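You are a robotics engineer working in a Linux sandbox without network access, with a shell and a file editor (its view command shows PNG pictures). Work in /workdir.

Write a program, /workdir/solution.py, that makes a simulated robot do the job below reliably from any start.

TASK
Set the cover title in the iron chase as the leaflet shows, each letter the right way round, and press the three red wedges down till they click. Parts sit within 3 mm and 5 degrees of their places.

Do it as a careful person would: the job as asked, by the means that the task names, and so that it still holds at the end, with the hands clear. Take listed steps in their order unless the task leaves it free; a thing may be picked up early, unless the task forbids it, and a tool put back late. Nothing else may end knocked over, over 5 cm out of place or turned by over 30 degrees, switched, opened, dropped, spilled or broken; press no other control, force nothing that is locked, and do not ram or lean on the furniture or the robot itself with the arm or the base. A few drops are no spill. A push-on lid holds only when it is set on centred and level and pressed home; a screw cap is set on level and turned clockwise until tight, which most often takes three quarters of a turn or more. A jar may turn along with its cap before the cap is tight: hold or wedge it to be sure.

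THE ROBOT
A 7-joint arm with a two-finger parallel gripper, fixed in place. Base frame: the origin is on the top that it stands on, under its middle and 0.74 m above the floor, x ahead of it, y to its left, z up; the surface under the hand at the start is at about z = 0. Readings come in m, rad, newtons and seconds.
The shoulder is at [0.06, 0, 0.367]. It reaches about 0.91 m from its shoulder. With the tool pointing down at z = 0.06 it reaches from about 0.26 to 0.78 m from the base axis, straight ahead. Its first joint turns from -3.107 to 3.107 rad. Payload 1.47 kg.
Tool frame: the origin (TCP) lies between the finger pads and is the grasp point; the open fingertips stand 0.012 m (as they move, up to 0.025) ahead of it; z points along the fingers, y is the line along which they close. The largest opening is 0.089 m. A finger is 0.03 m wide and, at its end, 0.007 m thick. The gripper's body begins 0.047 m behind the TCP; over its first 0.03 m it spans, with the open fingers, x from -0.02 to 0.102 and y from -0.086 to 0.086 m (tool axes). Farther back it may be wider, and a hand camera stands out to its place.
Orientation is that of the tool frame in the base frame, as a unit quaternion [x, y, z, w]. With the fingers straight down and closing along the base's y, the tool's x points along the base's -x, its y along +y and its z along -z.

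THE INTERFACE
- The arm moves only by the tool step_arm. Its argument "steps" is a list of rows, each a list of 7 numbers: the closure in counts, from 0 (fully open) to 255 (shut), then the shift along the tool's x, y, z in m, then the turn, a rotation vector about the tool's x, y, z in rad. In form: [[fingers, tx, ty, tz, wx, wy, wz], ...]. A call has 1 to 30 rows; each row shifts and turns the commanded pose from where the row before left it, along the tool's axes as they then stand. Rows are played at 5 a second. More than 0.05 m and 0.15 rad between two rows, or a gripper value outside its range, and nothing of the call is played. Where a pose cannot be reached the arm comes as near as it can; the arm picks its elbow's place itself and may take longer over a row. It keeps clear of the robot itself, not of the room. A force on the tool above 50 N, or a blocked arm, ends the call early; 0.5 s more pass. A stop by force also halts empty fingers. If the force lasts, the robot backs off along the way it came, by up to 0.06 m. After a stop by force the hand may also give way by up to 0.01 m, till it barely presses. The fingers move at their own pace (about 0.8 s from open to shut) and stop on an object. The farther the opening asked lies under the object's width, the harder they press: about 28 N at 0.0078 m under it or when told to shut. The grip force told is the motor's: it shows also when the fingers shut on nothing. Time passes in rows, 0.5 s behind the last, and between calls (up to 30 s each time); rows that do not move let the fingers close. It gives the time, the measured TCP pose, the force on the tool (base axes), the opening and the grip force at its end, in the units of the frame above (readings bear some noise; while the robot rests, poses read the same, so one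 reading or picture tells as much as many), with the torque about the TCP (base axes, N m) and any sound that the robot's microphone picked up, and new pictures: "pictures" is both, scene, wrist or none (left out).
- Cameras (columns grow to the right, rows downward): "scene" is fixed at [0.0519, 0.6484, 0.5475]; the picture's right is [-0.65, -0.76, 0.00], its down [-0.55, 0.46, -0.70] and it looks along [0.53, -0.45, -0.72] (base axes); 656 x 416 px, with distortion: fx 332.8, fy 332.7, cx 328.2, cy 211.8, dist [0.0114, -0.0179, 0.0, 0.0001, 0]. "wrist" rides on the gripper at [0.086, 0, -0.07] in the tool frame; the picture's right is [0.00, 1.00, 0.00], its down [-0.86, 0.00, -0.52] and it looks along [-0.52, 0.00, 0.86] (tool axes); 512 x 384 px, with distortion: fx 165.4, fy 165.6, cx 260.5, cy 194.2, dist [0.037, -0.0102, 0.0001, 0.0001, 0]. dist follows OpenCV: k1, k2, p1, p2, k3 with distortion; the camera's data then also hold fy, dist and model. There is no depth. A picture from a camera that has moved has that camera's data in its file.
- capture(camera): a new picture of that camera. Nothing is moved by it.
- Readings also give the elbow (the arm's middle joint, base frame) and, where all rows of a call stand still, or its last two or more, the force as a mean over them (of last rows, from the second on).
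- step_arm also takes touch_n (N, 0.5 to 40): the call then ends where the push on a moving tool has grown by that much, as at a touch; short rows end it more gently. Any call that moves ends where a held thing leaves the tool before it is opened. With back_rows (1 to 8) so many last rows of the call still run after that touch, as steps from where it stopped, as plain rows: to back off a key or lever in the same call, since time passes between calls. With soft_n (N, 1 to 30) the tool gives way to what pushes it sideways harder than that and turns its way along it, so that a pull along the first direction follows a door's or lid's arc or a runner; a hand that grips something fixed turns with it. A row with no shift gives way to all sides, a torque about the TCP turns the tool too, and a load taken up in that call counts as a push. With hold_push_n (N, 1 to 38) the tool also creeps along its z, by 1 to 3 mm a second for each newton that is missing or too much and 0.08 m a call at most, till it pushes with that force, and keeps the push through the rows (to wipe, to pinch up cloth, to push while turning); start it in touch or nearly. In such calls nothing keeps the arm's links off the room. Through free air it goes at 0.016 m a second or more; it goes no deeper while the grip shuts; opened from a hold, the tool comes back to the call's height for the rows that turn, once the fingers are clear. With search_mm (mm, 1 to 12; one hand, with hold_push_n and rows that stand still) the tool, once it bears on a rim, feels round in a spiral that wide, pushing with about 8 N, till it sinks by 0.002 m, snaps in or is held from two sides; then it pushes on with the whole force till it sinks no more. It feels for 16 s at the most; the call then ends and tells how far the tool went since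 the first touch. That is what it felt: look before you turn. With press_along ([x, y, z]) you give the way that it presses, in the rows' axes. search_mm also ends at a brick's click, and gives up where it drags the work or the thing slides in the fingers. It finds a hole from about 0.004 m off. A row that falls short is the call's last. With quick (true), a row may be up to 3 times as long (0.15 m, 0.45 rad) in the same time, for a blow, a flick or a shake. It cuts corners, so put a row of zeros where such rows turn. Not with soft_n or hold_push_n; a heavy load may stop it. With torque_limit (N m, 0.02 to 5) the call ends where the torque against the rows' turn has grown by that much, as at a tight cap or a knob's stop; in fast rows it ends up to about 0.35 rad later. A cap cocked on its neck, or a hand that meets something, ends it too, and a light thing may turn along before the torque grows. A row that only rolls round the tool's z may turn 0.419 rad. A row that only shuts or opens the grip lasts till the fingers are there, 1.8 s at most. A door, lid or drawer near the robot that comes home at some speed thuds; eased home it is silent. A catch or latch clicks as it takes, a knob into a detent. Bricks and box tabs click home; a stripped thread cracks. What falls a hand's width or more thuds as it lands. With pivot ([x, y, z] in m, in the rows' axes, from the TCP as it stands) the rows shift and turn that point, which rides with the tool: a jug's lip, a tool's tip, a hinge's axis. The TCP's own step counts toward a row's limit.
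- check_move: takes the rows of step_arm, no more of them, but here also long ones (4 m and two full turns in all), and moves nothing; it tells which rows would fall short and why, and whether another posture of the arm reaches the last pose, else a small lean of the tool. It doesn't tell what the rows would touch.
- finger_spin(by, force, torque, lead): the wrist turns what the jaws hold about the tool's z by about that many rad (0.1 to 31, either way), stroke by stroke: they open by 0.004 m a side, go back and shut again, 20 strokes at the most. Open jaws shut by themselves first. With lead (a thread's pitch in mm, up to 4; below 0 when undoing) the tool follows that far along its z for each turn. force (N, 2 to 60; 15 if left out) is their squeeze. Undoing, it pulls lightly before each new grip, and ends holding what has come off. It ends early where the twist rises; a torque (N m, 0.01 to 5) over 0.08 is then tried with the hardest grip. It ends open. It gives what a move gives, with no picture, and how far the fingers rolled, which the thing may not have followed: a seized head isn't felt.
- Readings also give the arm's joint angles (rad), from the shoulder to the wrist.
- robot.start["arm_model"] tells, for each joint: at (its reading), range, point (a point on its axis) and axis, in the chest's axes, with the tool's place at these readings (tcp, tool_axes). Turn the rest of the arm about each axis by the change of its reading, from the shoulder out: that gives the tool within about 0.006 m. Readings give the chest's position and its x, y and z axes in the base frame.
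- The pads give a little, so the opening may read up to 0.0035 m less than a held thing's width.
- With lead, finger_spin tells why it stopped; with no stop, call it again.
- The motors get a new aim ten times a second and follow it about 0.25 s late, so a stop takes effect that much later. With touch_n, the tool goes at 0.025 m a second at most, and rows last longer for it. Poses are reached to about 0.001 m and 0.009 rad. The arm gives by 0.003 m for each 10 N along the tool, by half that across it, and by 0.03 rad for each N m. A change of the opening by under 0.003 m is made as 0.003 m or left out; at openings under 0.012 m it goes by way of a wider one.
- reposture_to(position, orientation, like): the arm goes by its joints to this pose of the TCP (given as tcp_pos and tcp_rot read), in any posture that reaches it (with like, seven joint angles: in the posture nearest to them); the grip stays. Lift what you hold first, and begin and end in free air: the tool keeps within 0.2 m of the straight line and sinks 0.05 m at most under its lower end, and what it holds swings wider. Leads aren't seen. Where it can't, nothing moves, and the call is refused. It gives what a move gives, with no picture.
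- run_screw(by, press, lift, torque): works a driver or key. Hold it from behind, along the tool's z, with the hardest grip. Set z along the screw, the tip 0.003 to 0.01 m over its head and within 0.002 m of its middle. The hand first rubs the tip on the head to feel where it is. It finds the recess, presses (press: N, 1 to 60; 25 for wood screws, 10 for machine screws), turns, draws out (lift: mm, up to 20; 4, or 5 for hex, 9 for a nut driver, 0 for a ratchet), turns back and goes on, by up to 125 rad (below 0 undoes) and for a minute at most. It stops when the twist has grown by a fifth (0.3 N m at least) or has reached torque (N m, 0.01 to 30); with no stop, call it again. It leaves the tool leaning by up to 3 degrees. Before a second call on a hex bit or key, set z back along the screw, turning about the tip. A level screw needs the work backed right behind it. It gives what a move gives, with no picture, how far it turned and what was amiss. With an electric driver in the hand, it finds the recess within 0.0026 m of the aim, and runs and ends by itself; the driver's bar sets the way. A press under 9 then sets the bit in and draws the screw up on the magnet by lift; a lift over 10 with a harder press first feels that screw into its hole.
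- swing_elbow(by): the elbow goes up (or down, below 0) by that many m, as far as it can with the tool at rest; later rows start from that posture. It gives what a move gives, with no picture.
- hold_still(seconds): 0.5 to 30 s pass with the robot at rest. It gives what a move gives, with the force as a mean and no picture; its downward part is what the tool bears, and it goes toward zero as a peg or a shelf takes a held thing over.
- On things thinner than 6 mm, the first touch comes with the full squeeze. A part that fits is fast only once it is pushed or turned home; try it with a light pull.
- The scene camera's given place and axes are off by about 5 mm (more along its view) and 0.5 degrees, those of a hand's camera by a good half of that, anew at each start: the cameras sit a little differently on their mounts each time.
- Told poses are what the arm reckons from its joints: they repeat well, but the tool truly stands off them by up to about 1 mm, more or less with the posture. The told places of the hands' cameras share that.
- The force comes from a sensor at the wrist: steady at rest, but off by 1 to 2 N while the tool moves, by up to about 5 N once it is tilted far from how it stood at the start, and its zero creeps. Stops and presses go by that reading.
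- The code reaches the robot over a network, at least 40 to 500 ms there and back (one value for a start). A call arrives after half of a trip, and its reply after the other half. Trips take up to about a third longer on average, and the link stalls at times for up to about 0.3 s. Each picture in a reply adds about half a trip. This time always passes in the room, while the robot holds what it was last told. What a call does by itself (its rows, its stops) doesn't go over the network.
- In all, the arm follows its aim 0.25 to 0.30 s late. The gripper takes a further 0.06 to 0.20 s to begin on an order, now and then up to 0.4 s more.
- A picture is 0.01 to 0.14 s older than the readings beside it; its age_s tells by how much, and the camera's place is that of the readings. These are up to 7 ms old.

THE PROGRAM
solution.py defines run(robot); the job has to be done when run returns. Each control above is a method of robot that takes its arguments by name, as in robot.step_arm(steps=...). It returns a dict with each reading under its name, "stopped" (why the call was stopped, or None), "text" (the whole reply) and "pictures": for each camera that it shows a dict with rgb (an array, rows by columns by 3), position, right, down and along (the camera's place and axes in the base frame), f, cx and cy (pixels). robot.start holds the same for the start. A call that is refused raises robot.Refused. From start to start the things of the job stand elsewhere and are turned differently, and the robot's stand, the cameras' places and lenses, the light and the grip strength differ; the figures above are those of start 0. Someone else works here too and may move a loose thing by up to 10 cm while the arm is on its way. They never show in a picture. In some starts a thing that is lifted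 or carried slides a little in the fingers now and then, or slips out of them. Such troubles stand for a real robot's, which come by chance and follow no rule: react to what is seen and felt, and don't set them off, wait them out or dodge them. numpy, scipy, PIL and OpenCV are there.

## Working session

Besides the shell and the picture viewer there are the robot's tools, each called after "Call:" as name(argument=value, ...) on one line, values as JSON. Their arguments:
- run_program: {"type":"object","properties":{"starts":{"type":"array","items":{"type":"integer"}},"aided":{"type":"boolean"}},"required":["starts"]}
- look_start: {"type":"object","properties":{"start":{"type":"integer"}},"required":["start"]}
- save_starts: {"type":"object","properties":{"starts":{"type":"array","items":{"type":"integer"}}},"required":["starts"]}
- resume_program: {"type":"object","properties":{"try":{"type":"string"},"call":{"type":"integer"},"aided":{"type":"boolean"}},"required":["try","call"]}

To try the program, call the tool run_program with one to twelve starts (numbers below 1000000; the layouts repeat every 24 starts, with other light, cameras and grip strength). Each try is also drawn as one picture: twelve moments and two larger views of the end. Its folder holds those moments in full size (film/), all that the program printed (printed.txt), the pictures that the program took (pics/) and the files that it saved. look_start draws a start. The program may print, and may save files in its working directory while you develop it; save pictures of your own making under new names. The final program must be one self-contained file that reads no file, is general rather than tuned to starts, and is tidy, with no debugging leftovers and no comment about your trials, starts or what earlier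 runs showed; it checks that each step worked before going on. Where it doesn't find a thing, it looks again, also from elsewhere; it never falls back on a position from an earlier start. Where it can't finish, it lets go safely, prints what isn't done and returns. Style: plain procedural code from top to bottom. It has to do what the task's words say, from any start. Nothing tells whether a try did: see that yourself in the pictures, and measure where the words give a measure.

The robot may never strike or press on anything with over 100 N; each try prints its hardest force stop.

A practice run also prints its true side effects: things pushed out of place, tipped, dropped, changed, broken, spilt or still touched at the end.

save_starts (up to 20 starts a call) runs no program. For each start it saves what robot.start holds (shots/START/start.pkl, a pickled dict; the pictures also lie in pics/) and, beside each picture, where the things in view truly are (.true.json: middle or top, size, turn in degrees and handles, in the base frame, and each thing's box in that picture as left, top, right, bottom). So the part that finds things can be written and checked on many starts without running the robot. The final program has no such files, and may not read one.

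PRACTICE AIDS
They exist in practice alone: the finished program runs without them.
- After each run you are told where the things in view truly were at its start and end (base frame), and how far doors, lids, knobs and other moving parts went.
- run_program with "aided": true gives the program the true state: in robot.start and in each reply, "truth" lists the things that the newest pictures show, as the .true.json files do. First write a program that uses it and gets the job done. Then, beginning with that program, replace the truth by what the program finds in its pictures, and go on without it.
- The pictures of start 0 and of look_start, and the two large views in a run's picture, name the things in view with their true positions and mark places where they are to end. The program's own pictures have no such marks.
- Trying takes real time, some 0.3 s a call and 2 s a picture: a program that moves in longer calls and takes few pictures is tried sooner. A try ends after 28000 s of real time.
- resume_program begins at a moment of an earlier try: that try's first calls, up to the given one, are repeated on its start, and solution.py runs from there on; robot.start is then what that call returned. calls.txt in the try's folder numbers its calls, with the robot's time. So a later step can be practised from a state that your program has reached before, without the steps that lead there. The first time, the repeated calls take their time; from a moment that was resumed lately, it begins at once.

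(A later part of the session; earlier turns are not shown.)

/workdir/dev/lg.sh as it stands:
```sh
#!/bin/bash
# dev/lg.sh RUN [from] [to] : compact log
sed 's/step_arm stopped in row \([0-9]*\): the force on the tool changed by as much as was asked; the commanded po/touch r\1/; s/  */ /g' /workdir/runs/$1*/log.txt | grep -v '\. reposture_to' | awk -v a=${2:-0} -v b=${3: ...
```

```bash
cd /workdir; grep -n "TROUBLE" runs/050_start255/log.txt | cut -c1-140; n=$(grep "no room to slide" runs/050_start255/log.txt | awk '{print $1}' | head -1); dev/lg.sh 050_start255 $((n-22)) $((n+30)) | cut -c1-170; cat src/35_find.py | sed -n 150,330p
```

```text
159: 275  688.2     TROUBLE in take : stopped in row 7: the held thing left the tool; the commanded pose is now the measured one
399: 595 1479.4    TROUBLE in slide : there is no room to slide the thin strip
 573 1428.2 took: opening 32.1 width 31.2 q [-0.3 0.3 -0.0 2.5 0.0 0.3 1.1]
 575 1432.4 in hand [0.0 0.0 0.0] [0.0 0.0 0.0]
 575 1432.4 chase [-0.1 -0.0 0.0] [-0.0 0.0 0.1] match 0.67
 576 1432.4 ! touch r16 [ 0.3 -0.1 0.7]
 576 1436.5 lowered: off [-0.6 1.0 2.7] [-0.1 -0.0 0.2] q [ 0.9 0.3 0.0 2.8 -0.1 0.1 1.0]
 580 1444.3 chase [ 0.0 -0.2 -0.0] [ 0.0 -0.0 0.1] match 0.54
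 580 1444.3 form (3)
 580 1444.3 -> miss [-0.5 -0.3 0.1] 0.1 deg things 23
 580 1444.3 advance <short wedge>
 580 1444.3 inspect [short wedge [ 367.7 -209.4 15.9] m0.73 r0.00]
 582 1448.7 refresh [-0.1 -0.2 -0.0] [-0.0 -0.0 -0.2]
 582 1448.7 set_in [short wedge [ 367.5 -209.5 15.9] m0.73 r0.00] <short wedge>
 585 1454.6 refresh [-0.0 -0.1 0.1] [-0.0 0.0 0.1]
 588 1463.0 took: opening 32.1 width 31.2 q [-0.7 0.2 0.0 2.6 -0.0 0.3 -1.4]
 590 1467.5 in hand [0.0 0.0 0.0] [0.0 0.0 0.0]
 590 1467.5 chase [ 0.1 -0.1 -0.0] [-0.0 -0.0 -0.1] match 0.68
 591 1467.5 ! touch r17 [ 0.1 -0.1 0.6]
 591 1472.0 lowered: off [-0.2 0.2 1.5] [-0.1 0.1 -0.2] q [ 0.7 0.2 -0.0 3.0 -0.1 -0.1 0.8]
 595 1479.4 chase [ 0.5 0.1 -0.0] [-0.0 0.0 0.4] match 0.73
 595 1479.4 form th[0.1 5.6 5.4] sh[-2.1 -0.1 0.3] (16)
 595 1479.4 -> miss [-0.4 -0.4 0.1] 0.1 deg things 23
 595 1479.4 advance <thin strip>
 595 1479.4 slide [thin strip [314.4 206.5 18.0] m0.83 r0.00]
 595 1479.4 by [-0.1 -5.6 0.0] -5 deg
 595 1479.4 TROUBLE in slide : there is no room to slide the thin strip
 595 1479.4 recover
 595 1479.4 free_hand
 596 1479.4 . hold_still [1.05, 0.1, -0.07, 2.88, 0.04, 0.16, 2.12]
 596 1482.5 look_round
 602 1496.5 chase [-0.6 0.3 0.0] [-0.0 -0.0 -0.4] match 0.70
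 602 1496.5 form lo[ 0.0 -0.1 0.1] N[0.0 0.2 0.2] E[-0.2 0.1 0.0] D[-0.0 0.1 0.5] R[0.1 0.1 0.4] A[0.2 0.2 0.2] G[0.6 0.3 0.2] th[0.0 0.1 0.3] *[0.1 0.2 0.3] Y[0.3 0.1 0.
 602 1496.5 advance <long wedge>
 602 1496.5 inspect [long wedge [ 214.5 -136.6 15.9] m0.80 r0.00]
 604 1505.4 refresh [-0.0 0.3 0.0] [-0.0 -0.0 -0.0]
 604 1505.4 set_in [long wedge [ 214.8 -136.6 16.0] m0.80 r0.00] <long wedge>
 607 1510.7 refresh [0.1 0.0 0.1] [-0.0 -0.0 -0.1]
 610 1522.2 took: opening 50.0 width 49.2 q [-0.8 -0.1 0.1 3.0 0.0 0.2 -0.7]
 612 1526.5 in hand [0.0 0.0 0.0] [0.0 0.0 0.0]
 612 1526.5 chase [ 0.1 -0.1 -0.0] [ 0.0 0.0 -0.0] match 0.75
 613 1526.5 ! touch r18 [-0.1 -0.2 0.8]
 613 1531.2 lowered: off [-0.0 0.7 1.4] [ 0.1 -0.0 0.0] q [ 0.2 0.3 0.0 2.9 -0.6 -0.0 -0.7]
 617 1538.3 chase [-0.1 -0.1 0.0] [-0.0 0.0 0.2] match 0.82
 617 1538.3 form (3)
 617 1538.3 -> miss [ 0.5 -0.0 0.1] 0.2 deg things 23
 617 1538.3 press [short wedge [249.8 242.0 19.1] m0.79 r0.00] <short wedge>
 620 1547.2 ! touch r16 [ 0.0 -0.2 1.0]

def views_on(job, views, point, count):
    """The views that show the point best."""
    ring = point + corners_of((0.03, 0.03, 0.01))
    worth = [sharpness(view, point) * (sample(view.free, pixels(view, ring))
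                                       * ~hidden(ring, eye_of(view)[:3, 3], fixtures(job))).mean() ** 2
             for view in views]
    return [views[i] for i in np.argsort(worth)[::-1][:count] if worth[i] > max(0.06, 0.1 * max(worth))]


def cue_maps(job, views, middle, size):
    """The bench from above: redness and yellowness as against the mat's, and where corners are."""
    xs, ys = np.meshgrid(*(np.arange(-half, half, CELL) for half in np.asarray(size) / 2))
    grid = carry(pose((*middle[:2], 0.02), job.mat[:3, :3]), np.stack([xs, ys, 0 * xs], -1))
    total, weight = np.zeros(xs.shape + (3,), np.float32), np.zeros(xs.shape, np.float32)
    for view in views:
        places, eye = pixels(view, grid), eye_of(view)[:3, 3]
        free = sample(view.free, places) > 0.9
        free[free] = ~hidden(eye + (grid[free] - eye) * eye[2] / (eye[2] - 0.02), eye, fixtures(job))
        edges = sample(view.edges, places) * free
        edges *= np.abs(edges) ** 3
        corners = blurred(np.abs(edges), 3.5) - np.abs(blurred(edges, 3.5))
        share = np.float32(free * (eye[2] - 0.02) ** 2 / np.linalg.norm(grid - eye, axis=-1) ** 4)
        total += share[..., None] * np.dstack([sample(view.chroma, places) - job.tint, corners])
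        weight += share
    red, yellow, corners = cv2.split(total / (weight[..., None] + 1))
    return Record(grid=grid, red=red, yellow=yellow, corners=corners, weight=weight)


def tint_of(job, views):
    """The mat's colour, which the other colours are measured against."""
    points = carry(job.mat, list(product(np.linspace(-0.42, 0.42, 40), np.linspace(-0.14, 0.14, 14), [MAT[2]])))
    colours = [sample(view.chroma, places)[sample(view.free, places) > 0.9]
               for view in views for places in [pixels(view, points)]]
    return np.median(np.concatenate(colours), axis=0)


def hue_of(job, views, kind, frame, boxes):
    """A part's redness and yellowness."""
    core = carry(frame, lattice(-0.35 * size_of(kind), 0.35 * size_of(kind), 0.004))
    colours = [[job.tint]]
    for view in views:
        places = pixels(view, core)
        shown = (sample(view.free, places) > 0.9) & ~hidden(core, eye_of(view)[:3, 3], boxes)
        colours.append(sample(view.chroma, places)[shown])
    return np.median(np.concatenate(colours), axis=0) - job.tint


def peaks(maps, cue, size, least):
    """Spots and turns at which a rectangle of that size stands out in the cue, the clearest first."""
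    yaws = np.arange(0, np.pi, 0.01 / max(size)) if size[0] != size[1] else [0.0]
    filters = [outline_filter(np.array(size), yaw, CELL, 0.012) for yaw in yaws]
    scores = np.array([cv2.filter2D(np.float32(cue), -1, kernel) for kernel in filters])
    best = scores.max(0)
    rows, columns = np.nonzero((best == cv2.dilate(best, np.ones((9, 9)))) & (best > least))
    across = yaw_of(maps.grid[0, 1] - maps.grid[0, 0])
    return [(maps.grid[row, column], across + yaws[scores[:, row, column].argmax()])
            for row, column in sorted(zip(rows, columns), key=lambda cell: -best[cell])]


def find_chase(job, views):
    """The chase is a grey rectangle, and its red ribs tell which way round it lies."""
    maps = cue_maps(job, views, job.mat[:3, 3], MAT[:2] + 0.2)
    grey = np.clip(-maps.yellow, 0, 0.2) * within(job.mat, MAT, maps.grid)
    spot, yaw = peaks(maps, grey, CHASE[:2], 0.0)[0]
    frames = np.array([flat(*spot[:2], CHASE_LEVEL, yaw + quarter + swerve)
                       for quarter in (0, np.pi / 2) for swerve in np.arange(-0.3, 0.31, 0.03)])
    views = views_on(job, views, spot, 4)
    frame = search(views, form_of("chase", 0.008), frames, 0.045, 0.003)[0][1]
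    frame = fit(views, form_of("chase", 0.004), frame, level_prior(CHASE_LEVEL), spreads=(3, 2, 1.2))
    ribs = np.c_[RIBS, np.zeros(len(RIBS))]
    return max((frame, frame @ flat(0, 0, 0, np.pi)),
               key=lambda option: sum(sample(blurred(view.chroma[..., 0], 2), pixels(view, carry(option, ribs))).sum()
                                      for view in views))


def box_of(thing):
    return thing.frame, size_of(thing.kind)


def appraise(job, views, kind, frame, others, loose=False):
    """Fit a part of that kind from that pose, and weigh the evidence for it."""
    form = form_of(kind, 0.003 if kind in BARS else 0.002)
    boxes = [box_of(thing) for thing in others if distance(thing.frame, frame) < 0.16] + fixtures(job)[:1]
    if distance(job.chase, frame) < 0.2:
        boxes += chase_walls(job)
    firm = lies_flat(job, kind, frame) and not loose
    frame = fit(views, form, frame, resting_prior(job, kind, frame, firm), boxes, spreads=(1.5, 1.0, 0.7, 0.5))
    match, seen = support(views, form, frame, boxes)
    read, odds = legibility(views, kind, frame) if kind in LETTERS else (0.0, 1.0)
    hue, ranges = hue_of(job, views, kind, frame, boxes), np.array(HUES.get(kind, HUES["block"]))
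    off_colour = np.abs(hue - np.clip(hue, *ranges.T)).max()
    merit = (match - 0.3) * seen * odds * (1 if firm else 0.9) * (0.9 if kind in SPARE and read < 0.5 else 1)
    real = match > (0.36 if read > LEGIBLE else 0.45) and seen > 12 and off_colour < 0.15 \
        and not is_sunk(job, kind, frame)
    return Record(kind=kind, frame=frame, match=match, read=read, odds=odds, off_colour=off_colour, merit=merit,
                  real=real, examined=False)


def candidates(job, views, options, spot, yaws, reach, others, poses=resting_poses):
    """The parts that could explain the spot, out of the options (kind and way of lying); the best first."""
    trials = []
    for kind, axes in options:
        frames = poses(job, kind, spot, axes, yaws)
        form = form_of(kind, 0.007 if kind in BARS else 0.004)
        trials += [(score, kind, frame) for score, frame in search(views[:3], form, frames, reach, 0.002)[:3]]
    trials.sort(key=lambda trial: -trial[0])
    found = [appraise(job, views, kind, frame, others) for _, kind, frame in trials[:8]]
    found.sort(key=lambda thing: -thing.merit)
    found += [appraise(job, views, thing.kind, thing.frame, others, loose=True) for thing in found[:2]]
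    return sorted((thing for thing in found if thing.real), key=lambda thing: -thing.merit)


def recognise(job, views, options, spot, yaws, reach, poses=resting_poses):
    """The best of the candidates that has its kind's colour and is none of the known parts, or None."""
    return next((thing for thing in candidates(job, views, options, spot, yaws, reach, job.things, poses)
                 if thing.off_colour == 0 and thing.match > 0.5
                 and not any(overlap(thing, other) for other in job.things)), None)


def overlap(thing, other):
    core = size_of(thing.kind) / 2 - 0.003
    return gap_to_box(carry(thing.frame, lattice(-core, core, 0.006)), *box_of(other)).min() < -MM


def lying(kinds):
    return [(kind, axes) for kind in kinds for axes in ways_to_lie(kind)[:1 if kind in BARS else None]]


def upright(kinds):
    return [(kind, np.eye(3)) for kind in kinds]


def unaccounted(job, kinds):
    """Those of the kinds of which a part has not been found."""
    return [kind for kind in kinds if sum(thing.kind == kind for thing in job.things) < STOCK.count(kind)]


def scan(job, views, middle, size, thorough=True):
    """Add the parts in that patch of the bench that are not known yet; if thorough, also blocks that can't be read."""
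    maps = cue_maps(job, views, middle, size)

    def free(points, berth):
        room = np.full(points.shape[:-1], 1.0)
        for frame, sides in [box_of(thing) for thing in job.things] + chase_walls(job):
            room = np.minimum(room, gap_to_box(points * (1, 1, 0) + frame[2, 3] * UP, frame, sides))
        return room > berth

    def try_spots(cue, footprint, least, options, legible=-1.0):
        for spot, yaw in peaks(maps, cue, footprint, least):
            kinds = [kind for kind, _ in options()]
            near = views_on(job, views, spot, 4)
            if kinds and near and free(spot, 0.003 if kinds[0] not in LETTERS else 0.008):
                yaws = yaw + np.arange(-0.08, 0.09, 0.04) if kinds[0] in BARS else np.arange(0, 2 * np.pi, np.pi / 12)
                thing = recognise(job, near, options(), spot, yaws, 0.01)
                if thing and thing.read > legible:
                    job.things.append(thing)

    def any_way(kinds):
        return lambda: upright(kinds) + lying(kinds) if unaccounted(job, kinds) else []

    try_spots(np.clip(maps.red - maps.yellow - 0.45, 0, 0.3), (0.034, 0.019), 0.12, any_way(WEDGES))
    try_spots(np.clip(maps.yellow - maps.red - 0.15, 0, 0.2), (0.098, 0.016), 0.05, any_way(["side bar"]))
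    try_spots(np.clip(maps.red, 0, 0.25), (0.129, 0.014), 0.06, any_way(["long bar", "thin strip"]))
    wooden = maps.corners * (maps.yellow > -0.2)
    try_spots(wooden, (0.022, 0.022), 0.03, lambda: upright(LETTERS) if unaccounted(job, LETTERS) else [], LEGIBLE)
    if thorough and unaccounted(job, LETTERS):
        try_spots(wooden * free(maps.grid, 0.006), (0.022, 0.022), 0.02,
                  lambda: upright(unaccounted(job, LETTERS)) + lying(unaccounted(job, LETTERS)))


def scan_chase(job, views, middle, reach):
    """Add the missing parts that have fallen on the chase, within that reach of the middle."""
    ticks = np.arange(-round(reach / 0.025), round(reach / 0.025) + 1) * 0.025
    spots = middle + np.array(list(product(ticks, ticks, [0])))
    for kind in unaccounted(job, dict.fromkeys(slot.kind for slot in job.slots)):
        yaws = np.arange(0, 2 * np.pi / min(len(likenesses(kind)), 2), 0.008 / size_of(kind).max())
        options = upright([kind]) + lying([kind])
        found = [recognise(job, views_on(job, views, spot, 4), options, spot, yaws, 0.012, fallen_poses)
                 for spot in spots[within(job.chase, CHASE + 0.05, spots)]]
        job.things += sorted(filter(None, found), key=lambda thing: thing.merit)[-1:]
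```

```bash
cd /workdir && ls src dev tmp runs | head -150 && wc -l src/*.py && cat src/00_head.py
```

```text
dev:
build.py
collect.py
data.py
dbg.py
drop.py
ed.py
env.py
exp1.py
exp2.py
exp3.py
exp4.py
exp5.py
exp6.py
exp7.py
exp_lib.py
explore_lib.py
geo.py
kin.py
leaf.py
leaf2.py
lg.sh
mat.py
mont.py
rp.py
show.py
stop150.py
sum.sh

runs:
002_start1
004_start8
005_start8
006_start8
007_start8
008_start24
008_start40
009_start25
009_start26
009_start27
009_start28
009_start29
009_start30
009_start31
009_start32
009_start33
009_start34
009_start35
010_start36
010_start37
010_start38
010_start39
010_start41
010_start42
010_start43
010_start44
010_start45
010_start46
010_start47
011_start27
012_start56
013_start56
014_start56
015_start55
015_start56
015_start60
016_start60
017_start55
017_start56
017_start60
018_start48
018_start49
018_start52
018_start54
018_start55
018_start56
018_start60
018_start63
019_start56
020_start56
021_start72
021_start73
021_start75
021_start76
021_start77
021_start78
021_start79
021_start87
022_start72
022_start73
023_start100
023_start101
023_start111
023_start112
023_start113
023_start118
023_start97
023_start99
024_start122
024_start129
024_start130
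024_start131
024_start133
024_start134
024_start136
024_start138
024_start139
024_start140
024_start141
024_start143
025_start146
025_start153
025_start154
025_start155
025_start160
025_start162
025_start164
025_start167
026_start168
026_start175
026_start176
026_start180
026_start182
026_start187
026_start188
026_start189
027_start188
028_start188
029_start188
030_start188
031_start195
031_start197
031_start205
031_start207
031_start208
031_start209
031_start212
031_start214
032_start212
033_start212
034_start212
035_start212
036_start212
037_start212
038_start212
039_start192
039_start193
039_start194
039_start196
039_start198
    93 src/00_head.py
    86 src/10_geometry.py
   279 src/20_arm.py
   122 src/25_shapes.py
   205 src/30_sight.py
   330 src/35_find.py
   246 src/40_look.py
   359 src/45_grips.py
   267 src/50_hand.py
   157 src/60_run.py
  2144 total
"""Set the cover title in the iron chase as the leaflet shows and lock it with the wedges."""
from functools import lru_cache
from itertools import product
from types import SimpleNamespace as Record

import cv2
import numpy as np
from scipy.linalg import block_diag
from scipy.sparse import csr_matrix
from scipy.spatial import ConvexHull
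from scipy.spatial.transform import Rotation

MM = 0.001
UP = np.array([0.0, 0.0, 1.0])
FINGERS_DOWN = np.diag([1.0, -1.0, -1.0])

# The robot: first joint's axis, stand, gripper and hand camera.
SHOULDER = np.array([0.06, 0.0])
STAND = (((0.0, 0.048, 0.083), (0.278, 0.346, 0.036)),
         ((0.0, 0.0, 0.033), (0.22, 0.22, 0.066)),
         ((0.06, 0.0, 0.25), (0.125, 0.125, 0.30)))
WIDE = 0.089
FINGER_WIDTH, FINGER_THICKNESS = 0.030, 0.007
TIP_BY_OPENING = ((0, 0.008, 0.019, 0.037, 0.054, 0.072, 0.089),
                  (0.0241, 0.0247, 0.0249, 0.0243, 0.0218, 0.0181, 0.0118))
CAMERA = np.array([0.086, 0.0, -0.07])
HAND_ROW = 305
WRIST_TURN = 2.6
CARRY_HEIGHT, DROOP = 0.082, 0.3

# The bench.
MAT = np.array([0.90, 0.329, 0.006])
LEAFLET = np.array([0.42, 0.30])
LEAFLET_SLOPE, LEAFLET_FOOT = np.radians(60), 0.18
WALLS = (((0.0, 0.56, 0.5), (2.0, 0.4, 1.2)), ((0.85, 0.0, 0.5), (0.4, 2.0, 1.2)))
CLUTTER = np.array([3.0, 3.0, 0.066])
CELL = 0.002

# The chase: its outside, the bed between its walls, and the ribs that guide the wedges.
CHASE = np.array([0.194, 0.147, 0.015])
BED = np.array([0.1637, 0.1171, 0.012])
LEFTWARDS, UPWARDS = np.array([-1.0, 0.0, 0.0]), np.array([0.0, 1.0, 0.0])
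CHASE_LEVEL, CHASE_MATCH = 0.0135, 0.45
RIB = np.array([0.0044, 0.0095])
RIBS = ((-0.071, -0.0538), (-0.0338, -0.0538), (0.0006, -0.0538), (0.0375, -0.0538),
        (0.0772, -0.0182), (0.0772, 0.0364))

# The parts, in mm. A letter block has its width and the outline of its mirrored face.
BARS = {"long bar": (128.6, 15, 18), "thin strip": (128.6, 8, 18), "side bar": (98, 16, 18)}
WEDGES = {"short wedge": (31.2, 18, 19.6), "long wedge": (49.2, 18, 19.6)}
WEDGE_SHOULDER, WEDGE_TAPER = 0.008, np.array([0.0027, 0.0031])
BLOCK_LENGTH, BLOCK_HEIGHT, RELIEF = 30, 23, 0.003
LETTERS = {
    "A": (23, "10,-12.5 2.4,12.5 -2.4,12.5 -10,-12.5 -5.6,-12.5 -3.6,-6.4 3.6,-6.4 5.6,-12.5|-2.4,-2.3 0,6 2.4,-2.3"),
    "B": (21, "9,-12.5 9,12.5 -2,12.5 -6,11 -8,6.5 -7,3 -4.5,0.6 -8,-2 -9,-6 -7,-10.7 -2,-12.5"
              "|5,2.2 -2,2.2 -4,5.3 -2,8.4 5,8.4|5,-8.4 -2.6,-8.4 -4.8,-5 -2.6,-1.9 5,-1.9"),
    "C": (22, "-9.4,-6 -6.5,-10.6 -3.3,-12.3 0,-12.8 4.3,-11.7 7.8,-8.3 9.7,-3.3 9.7,3.3 7.8,8.3 4.3,11.7 0,12.8 "
              "-3.3,12.3 -6.5,10.6 -9.2,6.5 -5.3,4.8 -2.8,7.7 0,8.7 3,7.5 5,4 5.6,0 5,-4 3,-7.5 0,-8.7 "
              "-2.8,-7.7 -5.5,-4.4"),
    "D": (21, "9.2,-12.5 9.2,12.5 0.5,12.5 -3.6,11.6 -6.9,8.6 -8.8,3.4 -8.8,-3.4 -6.9,-8.6 -3.6,-11.6 0.5,-12.5"
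              "|5,-8.4 1,-8.4 -2.2,-7 -4.1,-3.8 -4.6,0 -4.1,3.8 -2.2,7 1,8.4 5,8.4"),
    "E": (20, "8.5,-12.5 8.5,12.5 -7.8,12.5 -7.8,8.4 4.3,8.4 4.3,2.2 -6.8,2.2 -6.8,-1.9 4.3,-1.9 4.3,-8.4 "
              "-8.3,-8.4 -8.3,-12.5"),
    "G": (22, "-9.6,0.8 -9.6,-8 -4.8,-11.8 0,-12.8 4.3,-11.7 7.8,-8.3 9.7,-3.3 9.7,3.3 7.8,8.3 4.3,11.7 0,12.8 "
              "-3.3,12.3 -6.5,10.6 -8.8,6.8 -5,5 -2.8,7.7 0,8.7 3,7.5 5,4 5.6,0 5,-4 3,-7.5 0,-8.7 -3,-8.1 "
              "-5.6,-6 -5.6,-3.1 -0.8,-3.1 -0.8,0.8"),
    "I": (12, "2.1,-12.5 2.1,12.5 -2.1,12.5 -2.1,-12.5"),
    "N": (20, "-9,-12.5 -4.2,-12.5 4.9,5.5 4.9,-12.5 9,-12.5 9,12.5 4.2,12.5 -4.9,-5.5 -4.9,12.5 -9,12.5"),
    "P": (20, "8.6,-12.5 8.6,12.5 -2,12.5 -5.5,11.5 -7.8,9.2 -8.7,5 -7.8,0.6 -5.5,-2 -2,-3.2 4.4,-3.2 4.4,-12.5"
              "|4.4,0.9 -1.8,0.9 -3.8,2.2 -4.5,4.7 -3.8,7.2 -1.8,8.4 4.4,8.4"),
    "R": (22, "9.4,-12.5 9.4,12.5 -2,12.5 -5.5,11.5 -7.8,9.2 -8.6,5.5 -7.8,2 -4.2,-1.7 -9.3,-12.5 -4.6,-12.5 "
              "0.4,-3.2 5.2,-3.2 5.2,-12.5|5.2,0.9 -1.5,0.9 -3.5,2.2 -4.2,4.8 -3.5,7.2 -1.5,8.4 5.2,8.4"),
    "Y": (22, "2.1,-12.5 2.1,-2 9.3,12.5 4.6,12.5 0,2.6 -4.6,12.5 -9.3,12.5 -2.1,-2 -2.1,-12.5"),
    "*": (14, "0,8.7 -1.8,7.2 -2.3,4.9 -5.2,5.5 -6.7,4.2 -6.3,2.2 -4.5,0 -6.3,-2.2 -6.7,-4.2 -5.2,-5.5 -2.3,-4.9 "
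              "-1.8,-7.2 0,-8.7 1.8,-7.2 2.3,-4.9 5.2,-5.5 6.7,-4.2 6.3,-2.2 4.5,0 6.3,2.2 6.7,4.2 5.2,5.5 "
              "2.3,4.9 1.8,7.2"),
}
SAME_WHEN_TURNED = "IN*"
LEGIBLE = 0.65

# The leaflet's two lines as they stand in the chase, and all that lies on the bench.
LINES = ("NEDRAG", "*YRAID*")
SPARE = "BCP"
STOCK = [*"".join(LINES), *SPARE, *BARS, "long bar", *WEDGES, "short wedge"]

# Ranges of redness and of yellowness, as against the mat.
HUES = {"block": ((-0.2, 0.2), (-0.3, 0.5)), "long bar": ((0.05, 0.42), (-0.1, 0.6)),
        "thin strip": ((0.3, 1.2), (0.05, 1.0)), "side bar": ((-1.2, -0.25), (-0.5, 0.3)),
        "short wedge": ((0.45, 3.0), (-0.6, 0.1)), "long wedge": ((0.45, 3.0), (-0.6, 0.1))}


class Trouble(Exception):
    """A step did not work out."""
```

```bash
cd /workdir && cat src/60_run.py
```

```text
# ---------------------------------------------------------------- the job

def begin(robot):
    start, arm = robot.start, robot.start["arm_model"]
    axis = np.array(arm["axis"])
    model = Record(chest=np.array(start["chest position"]), axis=axis / np.linalg.norm(axis, axis=1)[:, None],
                   point=np.array(arm["point"]), at=np.array(arm["at"]), limits=np.array(arm["range"]).T,
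                   tool=pose(arm["tcp"], Rotation.from_matrix(np.array(arm["tool_axes"]).T).as_matrix()))
    return Record(robot=robot, model=model, reply=start, tool=tool_pose(start), aim=tool_pose(start), opening=WIDE,
                  mount=np.eye(4), mat=None, leaflet=None, tint=None, chase=None, things=[], slots=lay_out(),
                  held=None, hold=None, doubt=None, clicks=0, misses=0)


def is_set(job, slot):
    thing = part_in(job, slot)
    return thing is not None and lines_up(job, thing, slot) and push_due(job, thing, slot) is None


def loose_part(job, slot):
    """The handiest loose part of the slot's kind; if none turns up, a block that lies so that it can't be read."""
    parts = [thing for thing in job.things if thing.kind == slot.kind and not is_placed(job, thing)]
    if not parts and slot.kind in LETTERS and slot.tries > 3:
        parts = [thing for thing in job.things if is_unread(job, thing)]
    return min(parts, default=None,
               key=lambda thing: (is_unread(job, thing), turns_to_go(thing), distance(thing.frame, job.chase)))


def advance(job, slot):
    """Take the next step towards filling the slot."""
    identify_all(job)
    if is_set(job, slot):
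        return
    thing = part_in(job, slot)
    if thing is not None and stray_part(job) is None:
        bring_home(job, thing, slot, push_due(job, thing, slot))
        look_at_slot(job, slot)
        return
    thing = stray_part(job) or loose_part(job, slot)
    if thing is None:
        survey_again(job)
        return
    views = inspect(job, thing)
    if job.misses >= 2:
        job.misses = 0
        slide(job, thing, way_into_the_open(job, thing))
        look_round(job, thing.frame[:3, 3])
    elif thing.kind != slot.kind or part_in(job, slot) is not None:
        stage(job, thing, views, None)
    elif setting_grip(job, thing, slot) is None:
        stage(job, thing, views, slot)
    else:
        clicks = job.clicks
        set_in(job, thing, views, slot)
        slot.clicked = job.clicks > clicks
        for way in slot.pushes:
            if way_to_go(job, thing, slot, way) > 0.003:
                bring_home(job, thing, slot, way)
        look_at_slot(job, slot)


def free_hand(job, anywhere):
    """After trouble: put down what is still held, and note where a lost part may lie."""
    take_reply(job, job.robot.hold_still(seconds=0.5), job.aim)
    if job.held is not None and job.reply["opening"] < 0.003:
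        job.doubt = job.held.frame[:3, 3]
        forget(job, job.held)
        job.held = None
    rise(job)
    if job.held is not None:
        level = turn(tilt_of(job.held.kind, job.held.frame)) @ job.held.frame[:3, :3]
        place = None if anywhere else putting_place(job, job.held, job.hold, level)
        if place is not None:
            travel(job, place.hover)
        set_down_here(job)


def recover(job):
    """Free the hand and look at the place where something went wrong."""
    for attempt in range(5):
        try:
            free_hand(job, anywhere=attempt > 2)
            if job.doubt is not None:
                look_round(job, job.doubt)
            break
        except Exception as trouble:
            print(f"Looking again: {trouble}.")
    job.doubt = None
    if job.held is not None:
        raise Trouble("the hand can't be freed")


def set_form(job):
    """Fill the slots in their order, look the form over, and only then put the wedges in and press them."""
    looks_left = 4
    while True:
        slot = next((slot for slot in job.slots if not is_set(job, slot)), None)
        wedge = next((one for one in job.slots if one.kind in WEDGES and not one.clicked and one.presses < 3), None)
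        due = slot or wedge
        if due is None:
            return
        due.tries += 1
        if due.tries > 24:
            raise Trouble(f"{name_of(due.kind)} could not be got into its place")
        job.doubt = None
        try:
            if due.kind in WEDGES and looks_left:
                looks_left -= 1
                check_form(job)
                looks_left = 0
            elif slot:
                advance(job, slot)
            else:
                press(job, part_in(job, wedge), wedge)
        except Exception as trouble:
            print(f"Looking again: {trouble}.")
            recover(job)


def faults(job):
    """What is not as the leaflet shows it, by a last look at the chase."""
    shown = [slot for slot, good in read_form(job, look_at_form(job)) if good]
    for slot in job.slots:
        thing = part_in(job, slot)
        if thing is None or not any(slot is one for one in shown):
            yield f"{name_of(slot.kind)} is not seen in its place"
            continue
        miss, angle = np.linalg.norm(miss_of(job, thing, slot), axis=1)
        if miss > 0.003 or angle > np.radians(5):
            yield f"{name_of(slot.kind)} is {miss / MM:.1f} mm and {np.degrees(angle):.0f} degrees off"
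        if slot.kind in WEDGES and not slot.clicked:
            yield f"{name_of(slot.kind)} has not clicked"


def withdraw(job):
    """End with the hand empty and well above the bench."""
    if job.held is not None:
        set_down_here(job)
    rise(job)
    travel(job, viewpoint(job, job.mat[:3, 3], 0.32, 0.05), WIDE)


def run(robot):
    job = begin(robot)
    try:
        survey(job)
        set_form(job)
    except Exception as trouble:
        print(f"Stopped: {trouble}.")
    try:
        withdraw(job)
        undone = list(faults(job)) if job.chase is not None else ["no part is set"]
        print(f"Not done: {'; '.join(undone)}." if undone else "The title is set and the wedges have clicked.")
        withdraw(job)
    except Exception as trouble:
        print(f"The result could not be checked: {trouble}.")
```

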